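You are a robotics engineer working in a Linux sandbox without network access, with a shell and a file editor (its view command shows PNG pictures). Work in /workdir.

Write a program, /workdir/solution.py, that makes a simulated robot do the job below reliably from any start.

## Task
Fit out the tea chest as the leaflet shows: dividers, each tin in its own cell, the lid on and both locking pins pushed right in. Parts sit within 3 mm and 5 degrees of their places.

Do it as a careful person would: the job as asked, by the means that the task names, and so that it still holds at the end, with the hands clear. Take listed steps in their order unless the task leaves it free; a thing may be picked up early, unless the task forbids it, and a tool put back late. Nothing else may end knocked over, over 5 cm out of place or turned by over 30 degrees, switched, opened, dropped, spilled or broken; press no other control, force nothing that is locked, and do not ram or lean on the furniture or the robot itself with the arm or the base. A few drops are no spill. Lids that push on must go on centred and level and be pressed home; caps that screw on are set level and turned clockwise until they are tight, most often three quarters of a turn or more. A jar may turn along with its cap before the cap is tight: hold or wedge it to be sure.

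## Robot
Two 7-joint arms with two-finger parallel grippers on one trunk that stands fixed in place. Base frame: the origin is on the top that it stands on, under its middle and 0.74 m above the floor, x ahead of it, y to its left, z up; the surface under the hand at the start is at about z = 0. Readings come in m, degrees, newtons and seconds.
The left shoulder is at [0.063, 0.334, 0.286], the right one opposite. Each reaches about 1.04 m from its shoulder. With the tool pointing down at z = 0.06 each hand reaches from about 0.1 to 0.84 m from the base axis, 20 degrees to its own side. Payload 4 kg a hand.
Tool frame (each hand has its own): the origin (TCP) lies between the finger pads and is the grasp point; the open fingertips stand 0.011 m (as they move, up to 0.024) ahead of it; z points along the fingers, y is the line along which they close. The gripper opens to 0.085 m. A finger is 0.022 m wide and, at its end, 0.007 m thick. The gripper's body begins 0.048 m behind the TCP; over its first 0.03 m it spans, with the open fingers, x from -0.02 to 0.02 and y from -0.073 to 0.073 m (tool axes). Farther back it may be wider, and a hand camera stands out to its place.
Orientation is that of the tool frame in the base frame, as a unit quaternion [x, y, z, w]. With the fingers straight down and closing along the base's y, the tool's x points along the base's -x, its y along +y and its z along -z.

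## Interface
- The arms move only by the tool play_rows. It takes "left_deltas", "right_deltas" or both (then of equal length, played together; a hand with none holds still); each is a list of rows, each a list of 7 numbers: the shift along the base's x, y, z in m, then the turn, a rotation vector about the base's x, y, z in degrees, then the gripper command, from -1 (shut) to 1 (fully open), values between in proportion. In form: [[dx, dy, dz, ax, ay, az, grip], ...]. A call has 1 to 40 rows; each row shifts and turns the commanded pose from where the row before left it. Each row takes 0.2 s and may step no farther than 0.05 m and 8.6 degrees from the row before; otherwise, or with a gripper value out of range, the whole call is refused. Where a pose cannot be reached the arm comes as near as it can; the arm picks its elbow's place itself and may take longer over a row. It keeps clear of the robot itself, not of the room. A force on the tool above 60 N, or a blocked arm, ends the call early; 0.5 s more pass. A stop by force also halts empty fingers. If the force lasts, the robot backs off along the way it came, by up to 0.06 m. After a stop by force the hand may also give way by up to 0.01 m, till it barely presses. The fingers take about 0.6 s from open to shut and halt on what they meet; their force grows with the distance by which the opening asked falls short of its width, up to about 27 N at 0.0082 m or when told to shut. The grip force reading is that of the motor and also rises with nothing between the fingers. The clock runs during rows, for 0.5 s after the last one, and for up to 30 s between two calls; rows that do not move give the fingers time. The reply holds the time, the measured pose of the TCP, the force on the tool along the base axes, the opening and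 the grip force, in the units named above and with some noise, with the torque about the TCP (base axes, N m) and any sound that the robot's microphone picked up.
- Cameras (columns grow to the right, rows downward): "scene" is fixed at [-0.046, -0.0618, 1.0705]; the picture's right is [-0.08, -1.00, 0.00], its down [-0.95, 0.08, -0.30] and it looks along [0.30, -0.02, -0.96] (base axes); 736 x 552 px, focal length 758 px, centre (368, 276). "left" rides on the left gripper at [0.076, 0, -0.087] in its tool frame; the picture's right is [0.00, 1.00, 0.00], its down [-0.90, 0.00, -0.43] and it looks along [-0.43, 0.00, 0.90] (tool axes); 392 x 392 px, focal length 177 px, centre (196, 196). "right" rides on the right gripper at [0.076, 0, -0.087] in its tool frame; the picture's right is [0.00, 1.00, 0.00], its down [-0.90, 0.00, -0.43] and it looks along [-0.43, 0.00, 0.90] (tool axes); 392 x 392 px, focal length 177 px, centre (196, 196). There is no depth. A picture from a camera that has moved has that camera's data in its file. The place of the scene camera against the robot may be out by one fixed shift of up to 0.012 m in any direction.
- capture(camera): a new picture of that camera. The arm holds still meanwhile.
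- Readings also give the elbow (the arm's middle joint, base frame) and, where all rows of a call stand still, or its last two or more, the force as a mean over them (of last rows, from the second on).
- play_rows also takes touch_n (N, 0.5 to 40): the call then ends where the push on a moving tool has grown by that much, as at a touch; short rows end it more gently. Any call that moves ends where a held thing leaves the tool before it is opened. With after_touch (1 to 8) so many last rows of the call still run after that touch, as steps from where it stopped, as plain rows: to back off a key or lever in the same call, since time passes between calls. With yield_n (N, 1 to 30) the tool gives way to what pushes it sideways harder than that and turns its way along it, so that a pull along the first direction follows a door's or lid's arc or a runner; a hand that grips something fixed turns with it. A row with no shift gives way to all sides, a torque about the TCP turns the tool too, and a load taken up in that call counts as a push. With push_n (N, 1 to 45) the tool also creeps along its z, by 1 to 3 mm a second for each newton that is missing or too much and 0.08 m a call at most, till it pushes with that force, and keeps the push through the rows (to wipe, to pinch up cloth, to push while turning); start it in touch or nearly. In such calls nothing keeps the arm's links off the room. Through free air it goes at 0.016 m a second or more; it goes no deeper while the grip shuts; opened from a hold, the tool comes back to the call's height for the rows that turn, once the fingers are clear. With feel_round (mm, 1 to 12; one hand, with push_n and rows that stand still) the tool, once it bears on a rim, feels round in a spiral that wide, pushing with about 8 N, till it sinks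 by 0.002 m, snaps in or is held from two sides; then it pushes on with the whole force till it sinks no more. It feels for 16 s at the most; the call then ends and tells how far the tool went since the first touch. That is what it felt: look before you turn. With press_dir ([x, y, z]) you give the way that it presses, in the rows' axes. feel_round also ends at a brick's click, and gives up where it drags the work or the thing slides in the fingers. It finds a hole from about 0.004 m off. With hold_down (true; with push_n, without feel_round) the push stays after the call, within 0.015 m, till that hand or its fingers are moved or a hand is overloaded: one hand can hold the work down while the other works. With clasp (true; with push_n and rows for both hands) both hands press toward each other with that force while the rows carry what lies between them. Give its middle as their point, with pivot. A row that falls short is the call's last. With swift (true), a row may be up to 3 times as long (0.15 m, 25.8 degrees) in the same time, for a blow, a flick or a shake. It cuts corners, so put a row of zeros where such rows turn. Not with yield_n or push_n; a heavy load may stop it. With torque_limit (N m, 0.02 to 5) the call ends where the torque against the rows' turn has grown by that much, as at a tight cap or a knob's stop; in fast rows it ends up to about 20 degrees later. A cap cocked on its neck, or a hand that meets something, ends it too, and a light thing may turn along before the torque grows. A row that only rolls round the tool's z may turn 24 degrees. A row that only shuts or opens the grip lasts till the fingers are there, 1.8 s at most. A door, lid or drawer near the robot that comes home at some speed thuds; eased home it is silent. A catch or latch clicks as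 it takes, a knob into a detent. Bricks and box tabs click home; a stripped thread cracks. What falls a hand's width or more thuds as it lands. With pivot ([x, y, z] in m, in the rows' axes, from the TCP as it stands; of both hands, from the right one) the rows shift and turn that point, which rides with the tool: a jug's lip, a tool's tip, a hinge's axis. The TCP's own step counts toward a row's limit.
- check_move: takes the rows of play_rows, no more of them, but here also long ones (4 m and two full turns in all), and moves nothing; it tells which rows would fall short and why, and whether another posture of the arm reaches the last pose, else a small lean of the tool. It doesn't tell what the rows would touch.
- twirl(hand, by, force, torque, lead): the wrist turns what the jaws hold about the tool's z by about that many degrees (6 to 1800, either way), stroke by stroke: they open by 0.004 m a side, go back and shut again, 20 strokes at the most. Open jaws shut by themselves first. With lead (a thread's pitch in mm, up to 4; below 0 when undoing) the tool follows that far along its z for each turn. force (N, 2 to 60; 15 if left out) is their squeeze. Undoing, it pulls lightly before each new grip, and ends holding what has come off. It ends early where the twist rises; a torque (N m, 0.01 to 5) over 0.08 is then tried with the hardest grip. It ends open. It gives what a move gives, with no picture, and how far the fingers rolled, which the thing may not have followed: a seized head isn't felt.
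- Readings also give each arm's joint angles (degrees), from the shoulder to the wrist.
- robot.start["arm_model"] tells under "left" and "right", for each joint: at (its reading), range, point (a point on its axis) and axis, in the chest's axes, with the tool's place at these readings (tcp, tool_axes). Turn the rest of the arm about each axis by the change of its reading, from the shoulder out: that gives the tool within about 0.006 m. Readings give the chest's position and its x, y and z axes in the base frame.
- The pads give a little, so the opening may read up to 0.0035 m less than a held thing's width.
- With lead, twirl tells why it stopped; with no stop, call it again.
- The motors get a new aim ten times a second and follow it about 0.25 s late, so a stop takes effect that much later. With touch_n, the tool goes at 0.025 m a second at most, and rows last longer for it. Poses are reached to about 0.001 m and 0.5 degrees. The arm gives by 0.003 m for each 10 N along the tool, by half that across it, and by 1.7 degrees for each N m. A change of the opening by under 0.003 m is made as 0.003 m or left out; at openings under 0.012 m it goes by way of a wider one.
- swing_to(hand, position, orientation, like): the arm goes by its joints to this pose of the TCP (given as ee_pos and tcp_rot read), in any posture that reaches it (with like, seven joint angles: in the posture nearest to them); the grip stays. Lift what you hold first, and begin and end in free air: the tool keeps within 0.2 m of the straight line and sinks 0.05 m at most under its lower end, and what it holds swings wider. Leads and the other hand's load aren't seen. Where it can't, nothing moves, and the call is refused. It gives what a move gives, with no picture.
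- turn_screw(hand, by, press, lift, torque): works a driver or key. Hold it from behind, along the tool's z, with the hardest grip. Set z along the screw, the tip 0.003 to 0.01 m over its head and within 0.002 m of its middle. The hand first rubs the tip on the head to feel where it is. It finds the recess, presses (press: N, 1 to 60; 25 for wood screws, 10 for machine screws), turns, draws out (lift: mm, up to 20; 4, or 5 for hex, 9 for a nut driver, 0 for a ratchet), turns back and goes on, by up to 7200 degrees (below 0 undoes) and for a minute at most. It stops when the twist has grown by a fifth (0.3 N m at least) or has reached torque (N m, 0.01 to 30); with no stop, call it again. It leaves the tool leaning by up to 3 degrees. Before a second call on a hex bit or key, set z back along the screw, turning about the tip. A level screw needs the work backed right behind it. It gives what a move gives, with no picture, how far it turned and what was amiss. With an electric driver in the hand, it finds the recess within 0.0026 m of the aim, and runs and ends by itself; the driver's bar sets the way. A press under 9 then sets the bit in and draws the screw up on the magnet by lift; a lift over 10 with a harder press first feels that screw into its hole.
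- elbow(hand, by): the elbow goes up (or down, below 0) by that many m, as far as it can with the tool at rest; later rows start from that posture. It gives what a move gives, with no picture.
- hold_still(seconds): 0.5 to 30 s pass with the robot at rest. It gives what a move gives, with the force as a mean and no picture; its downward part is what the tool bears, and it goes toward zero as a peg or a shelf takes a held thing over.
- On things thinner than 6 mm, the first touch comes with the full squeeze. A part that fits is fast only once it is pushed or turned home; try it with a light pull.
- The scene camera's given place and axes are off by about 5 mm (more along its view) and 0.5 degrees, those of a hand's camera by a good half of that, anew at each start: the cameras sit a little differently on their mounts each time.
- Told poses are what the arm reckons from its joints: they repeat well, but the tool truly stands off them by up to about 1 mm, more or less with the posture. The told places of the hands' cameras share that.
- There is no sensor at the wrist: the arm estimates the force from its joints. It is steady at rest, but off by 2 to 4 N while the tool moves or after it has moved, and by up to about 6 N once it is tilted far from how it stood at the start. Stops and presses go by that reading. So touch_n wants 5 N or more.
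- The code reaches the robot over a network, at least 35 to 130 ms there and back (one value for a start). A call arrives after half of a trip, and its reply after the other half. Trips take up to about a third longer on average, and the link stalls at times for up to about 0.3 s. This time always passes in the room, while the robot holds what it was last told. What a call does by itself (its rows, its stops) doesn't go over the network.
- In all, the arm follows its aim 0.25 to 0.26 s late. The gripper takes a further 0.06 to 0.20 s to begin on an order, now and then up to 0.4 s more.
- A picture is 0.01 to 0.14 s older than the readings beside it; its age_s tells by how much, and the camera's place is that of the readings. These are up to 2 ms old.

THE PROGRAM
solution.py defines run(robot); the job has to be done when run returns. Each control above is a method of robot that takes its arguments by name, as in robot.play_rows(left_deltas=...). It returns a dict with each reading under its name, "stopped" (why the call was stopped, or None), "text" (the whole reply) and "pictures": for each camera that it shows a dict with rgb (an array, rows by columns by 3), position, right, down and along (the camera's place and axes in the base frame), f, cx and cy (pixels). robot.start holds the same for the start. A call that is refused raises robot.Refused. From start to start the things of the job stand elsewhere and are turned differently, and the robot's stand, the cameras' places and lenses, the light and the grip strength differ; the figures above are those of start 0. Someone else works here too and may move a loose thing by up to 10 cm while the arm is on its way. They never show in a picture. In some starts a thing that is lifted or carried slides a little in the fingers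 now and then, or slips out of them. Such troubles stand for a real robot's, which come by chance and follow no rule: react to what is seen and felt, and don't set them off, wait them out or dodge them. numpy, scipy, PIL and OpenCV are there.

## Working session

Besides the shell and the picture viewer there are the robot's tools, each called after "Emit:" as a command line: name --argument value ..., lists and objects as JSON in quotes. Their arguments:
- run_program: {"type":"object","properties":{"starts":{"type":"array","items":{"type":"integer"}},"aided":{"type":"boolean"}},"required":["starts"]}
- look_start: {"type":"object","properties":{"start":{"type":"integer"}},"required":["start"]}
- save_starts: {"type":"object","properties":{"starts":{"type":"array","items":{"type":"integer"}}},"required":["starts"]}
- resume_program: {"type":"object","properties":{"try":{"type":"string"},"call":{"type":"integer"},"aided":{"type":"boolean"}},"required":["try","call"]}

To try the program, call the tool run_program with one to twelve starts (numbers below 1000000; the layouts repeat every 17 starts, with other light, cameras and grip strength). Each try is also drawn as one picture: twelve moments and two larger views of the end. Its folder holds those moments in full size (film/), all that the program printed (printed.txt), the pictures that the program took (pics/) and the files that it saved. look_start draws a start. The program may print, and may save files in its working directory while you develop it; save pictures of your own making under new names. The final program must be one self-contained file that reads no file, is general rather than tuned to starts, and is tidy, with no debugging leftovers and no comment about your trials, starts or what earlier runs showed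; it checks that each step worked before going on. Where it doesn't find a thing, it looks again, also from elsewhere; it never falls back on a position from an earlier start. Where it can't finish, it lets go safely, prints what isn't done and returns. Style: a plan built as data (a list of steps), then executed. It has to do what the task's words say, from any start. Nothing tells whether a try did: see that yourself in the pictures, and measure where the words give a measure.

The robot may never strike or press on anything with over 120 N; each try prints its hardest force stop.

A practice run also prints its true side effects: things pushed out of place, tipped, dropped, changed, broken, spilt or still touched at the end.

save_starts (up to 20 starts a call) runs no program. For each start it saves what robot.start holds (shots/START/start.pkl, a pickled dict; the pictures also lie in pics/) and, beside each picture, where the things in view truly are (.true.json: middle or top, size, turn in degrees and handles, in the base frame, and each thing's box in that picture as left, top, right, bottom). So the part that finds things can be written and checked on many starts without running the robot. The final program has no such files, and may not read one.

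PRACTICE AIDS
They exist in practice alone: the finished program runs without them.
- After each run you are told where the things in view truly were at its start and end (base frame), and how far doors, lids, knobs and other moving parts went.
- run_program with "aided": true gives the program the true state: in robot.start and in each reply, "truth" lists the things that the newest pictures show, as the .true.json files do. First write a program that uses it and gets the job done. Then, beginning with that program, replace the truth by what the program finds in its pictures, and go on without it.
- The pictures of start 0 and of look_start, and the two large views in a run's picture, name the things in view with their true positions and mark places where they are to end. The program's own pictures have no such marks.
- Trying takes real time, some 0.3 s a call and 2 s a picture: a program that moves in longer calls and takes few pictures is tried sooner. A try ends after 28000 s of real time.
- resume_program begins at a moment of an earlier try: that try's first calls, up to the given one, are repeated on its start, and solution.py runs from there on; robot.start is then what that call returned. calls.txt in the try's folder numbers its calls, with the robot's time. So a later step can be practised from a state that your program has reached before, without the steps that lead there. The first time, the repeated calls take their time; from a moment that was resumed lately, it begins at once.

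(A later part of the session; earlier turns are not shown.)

```bash
cd /workdir && wc -l src/*.py tmp/dev.py
```

```text
    27 src/a_head.py
   149 src/b_geom.py
    57 src/c_hand.py
   134 src/d1_shapes.py
   361 src/d2_vision.py
    83 src/e_kin.py
   221 src/f_arm.py
   139 src/g_parts.py
   353 src/h_bench.py
   247 src/i_choose.py
   353 src/j_fit.py
   120 tmp/dev.py
  2244 total
```

```bash
cd /workdir && cat tmp/dev.py tmp/mk.sh tmp/log.sh && cat src/j_fit.py
```

```text
# ======================= development harness (not part of the final program)
import pickle, os, time as _time, traceback, builtins, sys
np.set_printoptions(precision=1, suppress=True, linewidth=220)
class D:
    n=0; t=0.0; truth={}; out=None; bench=None; verbose=False; hook=None
def LOG(*a):
    D.out.write(f'[{D.n} {D.t:.0f}s c{_time.process_time():.0f}] '+' '.join(map(str,a))+'\n'); D.out.flush()
def DESC(T):
    if T is None: return 'None'
    return f'{T[:3,3]*1000} y{heading(T):.1f} t{np.degrees(np.arccos(np.clip(T[2,2],-1,1))):.1f}'
def TRUE(part,T=None):
    T=part.T if T is None else T
    if T is None: return ''
    key='chest lid' if part.name=='lid' else 'locking pin' if part.name.endswith(' pin') else ' '.join(part.name.split()[1:]) if 'divider' in part.name else part.colour+' tea tin'
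    c=[t for t in D.truth if t['name']==key]
    if not c: return ''
    mid=apply(T,np.array([0,0,.035]) if part.name=='lid' else np.array([.001,0,0]) if part.name.endswith(' pin') else np.zeros(3))
    t=min(c,key=lambda t:np.linalg.norm(np.array(t['centre'])-mid))
    return f"| truth d={(mid-t['centre'])*1000} y{t.get('yaw')} t{t.get('tilt')}"
class Recorder:
    def __init__(s, robot):
        s.r=robot; s.start=robot.start; s.Refused=robot.Refused; s.f=open('log.pkl','wb') if D.record else None
        s.put('start',{},robot.start); D.truth=robot.start.get('truth',[])
    def put(s,name,kw,r):
        if not s.f: return
        r={k:v for k,v in r.items() if k!='text' or name=='start' or r.get('stopped')}
        if r.get('pictures'): r['pictures']={c:{k:v for k,v in p.items() if k!='rgb'} for c,p in r['pictures'].items()}
        pickle.dump((name,kw,r),s.f); s.f.flush()
    def __getattr__(s,name):
        def f(**kw):
            try: r=getattr(s.r,name)(**kw)
            except s.Refused as e:
                s.put(name,kw,{'refused':str(e)}); LOG('REFUSED',name,str(e)[:200]); raise
            D.n+=1; D.t=r.get('time',D.t); D.truth=r.get('truth',D.truth); s.put(name,kw,r)
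            if r.get('stopped'):
                h=kw.get('hand') or ('left' if 'left_deltas' in kw else 'right')
                LOG('   stop:',r['stopped'].split(';')[0][:110],np.array(r[h+'_ee_pos'])*1000,'F',r[h+'_force'],'touch',kw.get('touch_n'))
            snd=[l for l in r.get('text','').split('\n') if 'sound' in l or 'hear' in l]
            if snd: LOG('   SOUND',snd)
            return r
        return f
def WRAP(cls,name,after=None,before=None):
    f=getattr(cls,name)
    def g(self,*a,**k):
        if before: before(self,*a,**k)
        r=f(self,*a,**k)
        if after: after(r,self,*a,**k)
        return r
    setattr(cls,name,g)
def SNAP(fitter,part):
    LOG('=====',part.name)
    if not D.record: return
    b=fitter.bench
    S=dict(n=D.n,parts=[(p.name,p.carrier is b.chest,p.local) for p in [b.chest]+b.parts],cams=[(c.mount,c.correction,c.greys) for c in b.cameras.values()],
           furniture=[tuple(x) for x in b.furniture],backdrop=[tuple(x) for x in b.backdrop],fixtures=[tuple(x) for x in b.fixtures],area=b.area,flat=b.flat,surveys=b.surveys,
           arms=[a.opening for a in b.arms],readings=dict(b.arms[0].readings),start={k:v for k,v in b.robot.start.items() if k in('arm_model','chest position')},index=b.parts.index(part))
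    pickle.dump(S,open(f'snap{D.n:04d}.pkl','wb'))
def RESTORE(robot,S):
    class R: pass
    fake=R(); fake.start={**S['readings'],**S['start'],'pictures':{h:dict(position=np.zeros(3),right=EX,down=EY,along=EZ) for h in HANDS}}
    b=Bench(fake); b.robot=robot
    for a,o,c,(m,co,g) in zip(b.arms,S['arms'],b.cameras.values(),S['cams']): a.robot=robot; a.opening=o; c.mount,c.correction,c.greys=m,co,g
    for p,(n,inch,loc) in zip([b.chest]+b.parts,S['parts']): p.carrier,p.local=(b.chest if inch else None),loc
    b.furniture,b.backdrop,b.fixtures=([Box(*x) for x in S[k]] for k in('furniture','backdrop','fixtures')); b.area,b.flat,b.surveys=S['area'],S['flat'],S['surveys']
    return b
def _chest(b): return 'chest '+DESC(b.chest.T)
def _init(r,b,robot): D.bench=b
WRAP(Bench,'__init__',_init)
WRAP(Bench,'find_chest',lambda r,b:LOG('find_chest',_chest(b)))
WRAP(Bench,'calibrate',lambda r,b,arm:LOG('calibrate',arm.name,untwist(b.cameras[arm].correction)[:3]*1000,np.round(np.degrees(untwist(b.cameras[arm].correction)[3:]),2).tolist(),_chest(b)))
def _survey(r,b,**k):
    for p in b.parts:
        if p.carrier is None: LOG('  survey',p.name,DESC(p.T))
    LOG('  flat',len(b.flat))
WRAP(Bench,'survey',_survey)
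WRAP(Bench,'look',lambda r,b,*a,**k:r is None and LOG('  look failed',a[0].name,a[1]*1000))
WRAP(Bench,'locate',lambda r,b,p:LOG('locate',DESC(p.T),len(r),'views merit %.2f'%b.track(p,r)[1],TRUE(p)))
WRAP(Bench,'follow_chest',lambda r,b,v:LOG('  follow',r,_chest(b)))
def _choose(m,c):
    if not m: return LOG('choose NONE')
    Q=c.bench.chest.T@m.target if m.home else m.target
    LOG(f'choose {m.arm.name} cost {m.cost:.1f} tilts {tilt(c.part.T@m.grip.T):.0f}/{tilt(Q@m.grip.T):.0f} w{m.grip.width*1000:.0f} open{m.opening*1000:.0f} drop{m.drop*1000:.0f} home={m.home}',DESC(Q))
WRAP(Chooser,'choose',_choose)
WRAP(Fitter,'fit_in',before=SNAP,after=lambda r,f,p:LOG('fit_in',p.name,r))
WRAP(Fitter,'pick',lambda r,f,p,m,v:LOG('picked gap %.1f'%(m.arm.gap*1000),'held-nominal',untwist(m.grip.T@p.local)[:3]*1000,TRUE(p)))
def _pre(f,p,arm,w): D.before=p.local
def _insp(r,f,p,arm,w):
    x=untwist(p.local@inv(D.before)); LOG('  inspect',len(r),'views d(tool)',(p.local-D.before)[:3,3]*1000,np.degrees(x[3:]),'sup %.2f'%f.bench.track(p,r)[0].support,TRUE(p))
WRAP(Fitter,'inspect',_insp,_pre)
WRAP(Fitter,'stroke',lambda r,f,p,m,out:LOG('  stroke',r,'part-goal',(p.T-f.bench.chest.T@m.target)[:3,3]*1000,'F',m.arm.read('force'),'gap %.1f'%(m.arm.gap*1000)))
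def _short(r,f,p):
    tg=nearest(f.bench.chest.T@p.place@p.shape.symmetries,p.T); x=untwist(inv(tg)@p.T)
    if np.linalg.norm(x[:3])<.03: LOG('  shortfall',None if r is None else round(r*1000,1),x[:3]*1000,np.degrees(x[3:]),TRUE(p))
WRAP(Fitter,'shortfall',_short)
WRAP(Fitter,'confirm',lambda r,f,p,arm:LOG('confirm',r))
WRAP(Fitter,'press',before=lambda f,p:LOG('PRESS'))
WRAP(Fitter,'put_down',lambda r,f,p,arm,t:LOG('put_down',DESC(p.T),TRUE(p)))
WRAP(Fitter,'recover',before=lambda f,p,arm,o:LOG('RECOVER',repr(sys.exc_info()[1])))
def print(*a):
    LOG('PRINT',*a)
    if str(a[0]).startswith(('Not done','The tea','Stopped')): builtins.print(str(a[0])[:100])
_run=run
def run(robot):
    D.record=type(robot).__name__!='Replay'; D.out=open('dev.txt','w') if D.record else sys.stdout
    r=Recorder(robot)
    try:
        if RESUME:
            S=pickle.load(open(RESUME,'rb')); D.n=S['n']; b=RESTORE(r,S); f=Fitter(b)
            for p in b.parts[S['index']:][:COUNT]:
                if not f.fit_in(p): break
        elif EXP: EXP(r)
        else: _run(r)
    except Exception:
        LOG(traceback.format_exc()); builtins.print(traceback.format_exc()[-300:])
        if not D.record: raise
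    import resource
    builtins.print(f'calls {D.n} t {D.t:.0f} cpu {_time.process_time():.0f} rss {resource.getrusage(0).ru_maxrss//1024} real {_time.time()-T0:.0f}')
EXP=None; T0=_time.time()
#!/bin/bash
# mk.sh final | mk.sh dev [snapshot count]
cd /workdir
if [ "$1" = final ]; then cat src/*.py > solution.py
else cat src/*.py tmp/dev.py > solution.py; if [ -n "$2" ]; then echo "RESUME='/workdir/$2'; COUNT=${3:-99}" >> solution.py; else echo "RESUME=None" >> solution.py; fi; fi
python3 -c "exec(compile(open('solution.py').read(),'solution.py','exec'))" && wc -l solution.py
#!/bin/bash
# log.sh RUN [from-pattern] : compact dev log
sed 's/stopped in row [0-9]* (\(left\|right\) hand): the force on the tool changed by as much as was asked/touch/' /workdir/runs/$1/dev.txt | grep -v "follow True\|fit_in .* True\|confirm True" | sed -n "/${2:-.}/,/${3:-NEVERMATCH}/p" | sed "s/'size': \[[^]]*\], //g; s/, 'foot_top_z': \[[^]]*\]//g; s/'name': //g; s/'centre': //g" | cut -c1-${W:-170}


# ---------------------------------------------------------------- taking, fitting and checking

ATTEMPTS = 14
IN_HAND = np.array([5 * MM, 0.3 * MM, 5 * MM, 0.004, 0.1, 0.005])
ON_THE_KNOB = np.array([4 * MM, 1 * MM, 4 * MM, 0.02, 0.06, 0.06])
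SLIDES = twist([(x, 0, z, 0, angle, 0) for x, z, angle in product((0, -0.006, 0.006), (0, 0.008), (0, -0.15, 0.15))])
TOUCH = 7
HOME = 2.6 * MM


class Fitter:
    """Brings parts to their places, one at a time."""

    def __init__(self, bench):
        self.bench = bench
        self.troubles = (Setback, bench.robot.Refused)
        self.failed, self.presses = [], 0

    def reach(self, arm, track):
        """Swings to the first pose of a track, in a posture that can follow the rest."""
        q, cost = arm.postures(track[None], self.bench.walls(arm))
        if not (np.isfinite(cost[0]) and self.bench.travel(arm, arm.chain.settle(q[0], track[0])[0])):
            raise Setback(f"the {arm.name} arm finds no way there")

    # ---- taking and letting go

    def grasp(self, part, move, views):
        """Comes to a part, takes a last look and shuts the fingers on it."""
        bench, arm, grip = self.bench, move.arm, move.grip
        arm.set_gap(move.opening)
        track = pick_track(part, part.T, grip, move.opening)
        self.reach(arm, track)
        arm.go(track[1], touch_n=TOUCH + 3)
        view = bench.capture(arm)
        if not bench.bears_out(view, part, if_hidden=True):
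            raise Setback("it is no longer where it was")
        part.believe(settled(part.shape, bench.track(part, views + [view])[0].T, part.kind.slack), part.carrier)
        _, near, goal, _ = pick_track(part, part.T, grip, move.opening)
        arm.go(near)
        if grip.by_feel:
            self.feel_down(part, arm, grip, goal)
        else:
            arm.go(goal, touch_n=TOUCH + 2)
        arm.set_gap(0)
        if not -grip.give < arm.gap - grip.width < 0.45 * grip.give:
            raise Setback(f"the fingers shut to {arm.gap / MM:.1f} mm on it")
        # The fingers centre the part and square it up.
        off = untwist(inv(part.T @ grip.T) @ arm.T) * (1, 0, 1, 0, 1, 0)
        self.hold(part, arm, inv(grip.T @ twist(off)))

    def feel_down(self, part, arm, grip, goal):
        """Sets the fingertips on what a part lies on, and lifts them so that they just clear it as they shut."""
        arm.go(raised(goal, 6 * MM), touch_n=TOUCH)
        touched = arm.shift(-14 * MM * EZ, step=2 * MM, touch_n=TOUCH - 1)
        ground = apply(arm.T, fingertip(arm.gap) * EZ)[2]
        if ground > apply(goal, fingertip(grip.width) * EZ)[2] + 3.5 * MM or part.kind is LOCKING_PIN and not touched:
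            raise Setback("the fingertips did not find what it lies on")
        if part.kind is LOCKING_PIN:
            cradled = MAT_TOP + 4.5 * MM < ground < MAT_TOP + 9 * MM
            part.believe(levelled(part.T, ground + PIN_OVER_CRADLE * MM if cradled
                                  else lowest(arm.T, hand_balls(arm.gap)) + PIN_RADIUS * MM))
        if touched:
            arm.shift((MM + fingertip(grip.width) - fingertip(arm.gap)) * EZ)

    def hold(self, part, arm, held):
        part.carrier, part.local = arm, held
        arm.load, arm.least_gap = load_balls(part, held), arm.gap - max(2.5 * MM, 0.2 * arm.gap)

    def pick(self, part, move, views):
        arm = move.arm
        self.bench.park(self.bench.other(arm))
        self.grasp(part, move, views)
        lifted = to_cruise(arm.T, arm.balls(), 0.06)
        if arm.shift(0.025 * EZ, step=5 * MM, touch_n=18):
            raise Setback("it does not come free")
        arm.move(lifted)

    def hand_over(self, part, move):
        """Holds a part out to the other hand, and lets go once that has it."""
        giver = move.arm
        self.reach(giver, backing(move.target @ inv(part.local)))
        self.grasp(part, move.onward, self.inspect(part, giver, park=False))
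        giver.load = None
        giver.set_gap(move.opening)
        giver.move(backing(giver.T)[1])
        self.bench.park(giver)

    def let_go(self, part, arm, out):
        """Opens the fingers a little and takes the hand away."""
        arm.load = None
        part.believe(part.T)
        arm.set_gap(arm.gap + LET_GO)
        arm.shift(0.012 * out, step=5 * MM)
        arm.rise()

    def put_down(self, part, arm, target):
        """Stands the held part on the table."""
        track = place_track(part, part.local, arm.gap, target, False)
        self.reach(arm, track)
        arm.go(track[1], touch_n=TOUCH + 3)
        arm.shift(-(part.kind.stroke + 8 * MM) * EZ, step=5 * MM, touch_n=TOUCH + 1)
        self.let_go(part, arm, EZ)

    # ---- fitting

    def inspect(self, part, arm, park=True):
        """Measures how the part sits in the fingers; the other hand's camera sees it from the side."""
        bench, other = self.bench, self.bench.other(arm)
        views = [bench.capture(arm)]
        costs = np.minimum(*(degrees_from(s * arm.T[:3, 1] + 0.6 * EZ) for s in (1, -1))) / 20
        side = bench.look(other, part.middle, 0.17 + 0.7 * part.shape.girth, costs, part)
        if park:
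            bench.park(other)
        arm.shift(np.zeros(3))
        if not side:
            return views
        to_tool = np.kron(np.eye(2), part.local[:3, :3])
        prior = to_tool.T @ np.diag((ON_THE_KNOB if part.kind is THE_LID else IN_HAND) ** -2.0) @ to_tool
        sights = bench.sights(part, views + [side])
        still = fit(part.shape, part.T, sights, POLISH, prior)[0]
        slid = fit(part.shape, arm.T @ SLIDES @ part.local, sights, ((8, 18), (6, 12)) + POLISH, prior)[0]
        found = slid if weight(slid) > 1.15 * weight(still) else still
        if found.support > 0.2:
            self.hold(part, arm, inv(arm.T) @ found.T)
        return views + [side]

    def insert(self, part, move):
        """Carries the held part to the chest and slides it home; if it catches, looks again and sways it in."""
        bench, arm, kind = self.bench, move.arm, part.kind

        def track():
            return place_track(part, part.local, arm.gap, bench.chest.T @ move.target, True)

        def get_ready():
            ready = track()[1]
            if np.linalg.norm((ready - arm.T)[:2, 3]) > 4 * MM:
                arm.go(raised(ready, max(0, arm.T[2, 3] - ready[2, 3])), touch_n=TOUCH + 3)
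            arm.go(ready, touch_n=TOUCH + 3)

        self.reach(arm, track())
        views = [bench.capture(arm)]
        bench.follow_chest(views)
        get_ready()
        for strokes, sway in enumerate(kind.sways):
            views += [bench.capture(arm)] if strokes < kind.blind_strokes else self.inspect(part, arm)
            bench.follow_chest(views)
            get_ready()
            views, start = [], arm.T
            out = way_out(part, bench.chest.T @ move.target, True)
            if self.stroke(part, move, out, sway):
                self.let_go(part, arm, out)
                part.believe(bench.chest.T @ move.target)
                return
            arm.shift(out * ((start - arm.T)[:3, 3] @ out), step=5 * MM)
        raise Setback("it does not go in")

    def stroke(self, part, move, out, sway):
        """Pushes the held part toward its place, gently at first and firmly once inside. True if it got there.

        The chest stands loose, so a part that catches from the side would shove it along unfelt.
        """
        bench, arm, kind = self.bench, move.arm, part.kind

        def left():
            return (part.T - bench.chest.T @ move.target)[:3, 3] @ out

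        def reached(stop):
            if out[2] < 0.5:
                bench.follow_chest([bench.capture(arm)])
            return left() < max(stop + 2.5 * MM, kind.inside + move.drop)

        if sway:
            arm.shift(-out * (left() - kind.mouth[0]), step=2 * MM, touch_n=TOUCH)
            for stop in kind.mouth[1:]:
                arm.shift(-out * (left() - stop), step=0.18 * MM, sway=sway, touch_n=TOUCH + 2)
                if not reached(stop):
                    return False
        stop = move.drop or -2.5 * MM
        if arm.shift(-out * (left() - stop), step=kind.stroke / 15, touch_n=TOUCH) and left() < kind.stroke / 2:
            arm.shift(-out * (max(left() - stop, 0) + 1.5 * MM), step=kind.stroke / 30, touch_n=kind.firm)
        return reached(stop)

    def press(self, part, shortfall):
        """Pushes a part that stands proud of its place the rest of the way, with shut fingers."""
        bench, kind = self.bench, part.kind
        target = bench.chest.T @ part.place
        out = way_out(part, target, True)
        options = []
        for arm, yaw in product(bench.arms, (0, 180)):
            goal = target @ pose(np.multiply(kind.push_point, MM) + fingertip(0) * EZ, downward(yaw))
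            ready = pose(out * (shortfall + 8 * MM)) @ goal
            track = np.array([to_cruise(ready, hand_balls(0), 0.03), ready, goal])
            clear = room_for(ready, hand_balls(0), bench.things(part)) > 0
            options.append((arm.postures(track[None], bench.walls(arm, parked=True))[1][0] + 9 * (not clear), arm, track))
        _, arm, track = min(options, key=lambda option: option[0])
        bench.park(bench.other(arm))
        arm.set_gap(0)
        self.reach(arm, track)
        arm.go(track[1], touch_n=TOUCH + 3)
        arm.shift(track[2][:3, 3] - track[1][:3, 3] - 3 * MM * out, step=1.2 * MM, touch_n=kind.firm + 4)
        arm.shift(0.012 * out, step=5 * MM)
        arm.rise()
        part.believe(target)
        return arm

    # ---- checking

    def shortfall(self, part, views):
        """How far the part stands out of its place, or None if the views do not show it there."""
        bench, kind = self.bench, part.kind
        target = nearest(bench.chest.T @ part.place @ part.shape.symmetries, part.T)
        offset = apply(inv(target), part.T[:3, 3])
        along = kind.way_out * (offset @ kind.way_out)
        if np.linalg.norm(offset - along) > 0.01 or apart(target, part.T)[1] > 25:
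            return None
        sights = bench.sights(part, views)
        found = fit(part.shape, target @ pose(along), sights, POLISH, kind.seated_freedom)[0]
        corners = part.shape.hull[:, :3]
        errors = apply(inv(target) @ found.T, corners) - corners
        proud = errors @ kind.way_out
        aside = np.linalg.norm(errors - np.outer(proud, kind.way_out), axis=1).mean()
        if bench.merit(part, found, sights) < 0.15 or aside > 4.5 * MM or proud.max() > 0.6 * kind.stroke:
            return None
        if proud.max() < HOME:
            part.believe(target, bench.chest)
        else:
            part.believe(found.T)
        return proud.max()

    def confirm(self, part, arm=None):
        """Sees from two sides whether the part is home; an arm that has just left it gives the first view."""
        bench, middle = self.bench, part.middle
        arms = [arm, bench.other(arm)] if arm else bench.by_distance(middle)
        views = [bench.capture(arm)] if arm else []
        sideways = np.minimum(*(degrees_from(s * part.T[:3, 1] + 1.2 * EZ) for s in (1, -1))) / 25
        while len(views) < 2:
            views.append(bench.look_with_either(arms, middle, 0.18, unlike(views, middle) + sideways, part))
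        if part is not bench.lid:
            bench.follow_chest(views)
        part.believe(part.T)
        self.shortfall(part, views)
        return part.carrier is bench.chest

    # ---- attempts

    def carry(self, part, move, views):
        """Takes a part and brings it to the move's target. Returns the move that ended it."""
        tried, refuge = (move.arm, part.T @ move.grip.T), part.T
        try:
            self.pick(part, move, views)
            if move.onward:
                self.hand_over(part, move)
                move, refuge = move.onward, None
            if move.home:
                self.insert(part, move)
            else:
                self.put_down(part, move.arm, move.target)
            return move
        except self.troubles:
            self.failed.append(tried)
            self.recover(part, refuge)
            raise

    def recover(self, part, refuge):
        """Leaves the hands empty and clear; what one still holds goes back to the table."""
        bench, holder = self.bench, part.carrier
        for arm in bench.arms:
            if (arm is not holder or arm.load is None) and np.linalg.norm(arm.T[:3, 3] - part.middle) < 0.15:
                arm.load = None
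                arm.set_gap(max(arm.opening, arm.gap + LET_GO * (arm.opening == 0)))
                arm.shift(-0.03 * arm.T[:3, 2], touch_n=TOUCH + 3)
                arm.rise()
        if holder in bench.arms and holder.load is not None:
            if refuge is None or tilt(refuge @ inv(part.local)) > 80:
                spots = Chooser(bench, part).spare_spots() or [part.middle * (1, 1, 0)]
                refuge = pose(spots[0], turn(EZ, heading(part.T))) @ part.shape.rests[0]
            with suppress(*self.troubles):
                bench.park(bench.other(holder))
                holder.rise()
                self.put_down(part, holder, refuge)
            with suppress(Slipped):
                if holder.load is not None:
                    holder.shift(-lowest(holder.T, holder.balls()) * EZ, step=5 * MM, touch_n=TOUCH + 1)
                    self.let_go(part, holder, EZ)
        if part.carrier in bench.arms:
            part.believe(raised(part.T, -lowest(part.T, part.shape.hull)))

    def make_room(self, part):
        """Looks over the table again and sets aside a loose neighbour that hems the part in."""
        bench = self.bench
        bench.survey()
        if not part.boxes or Chooser(bench, part, self.failed).choose():
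            return
        surface = apply(part.T, part.shape.hull[:, :3])
        gaps = {other: least_distance(other.boxes, surface).min() for other in bench.parts
                if other is not part and other.carrier is None}
        for other in sorted((other for other in gaps if gaps[other] < 0.04), key=gaps.get):
            views = bench.locate(other)
            move = Chooser(bench, other).upright_aside()
            if move:
                self.carry(other, move, views)
                return
        raise Setback("no grip reaches it")

    def attempt(self, part):
        """One go at a part, from a fresh look at it. True if it is then home."""
        bench = self.bench
        if part.carrier is bench.chest and self.confirm(part):
            return True
        views = bench.locate(part)
        shortfall = self.shortfall(part, views)
        if part.carrier is bench.chest:
            return True
        if shortfall is not None and self.presses < 3:
            self.presses += 1
            return self.confirm(part, self.press(part, shortfall))
        move = Chooser(bench, part, self.failed).choose()
        if not move:
            self.make_room(part)
            return False
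        move = self.carry(part, move, views)
        return move.home and self.confirm(part, move.arm)

    def fit_in(self, part):
        """Brings a part to its place; if it was put there before, sees that it still is. True if it is home."""
        self.failed, self.presses = [], 0
        for _ in range(ATTEMPTS):
            try:
                if self.attempt(part):
                    return True
            except self.troubles as trouble:
                print(f"{part.name}: {trouble}")
        return False


def run(robot):
    bench = Bench(robot)
    fitter = Fitter(bench)
    to_do = bench.parts + [part for part in bench.parts if part.name in LOOK_AGAIN]
    try:
        bench.find_chest()
        bench.survey(calibrating=True)
        while to_do and fitter.fit_in(to_do[0]):
            to_do.pop(0)
    except fitter.troubles as trouble:
        print(f"Stopped: {trouble}")
    for arm in bench.arms:
        with suppress(*fitter.troubles):
            bench.park(arm)
    names = dict.fromkeys(part.name for part in to_do)
    print("Not done: " + ", ".join(names) if names else "The tea chest is fitted out.")
```

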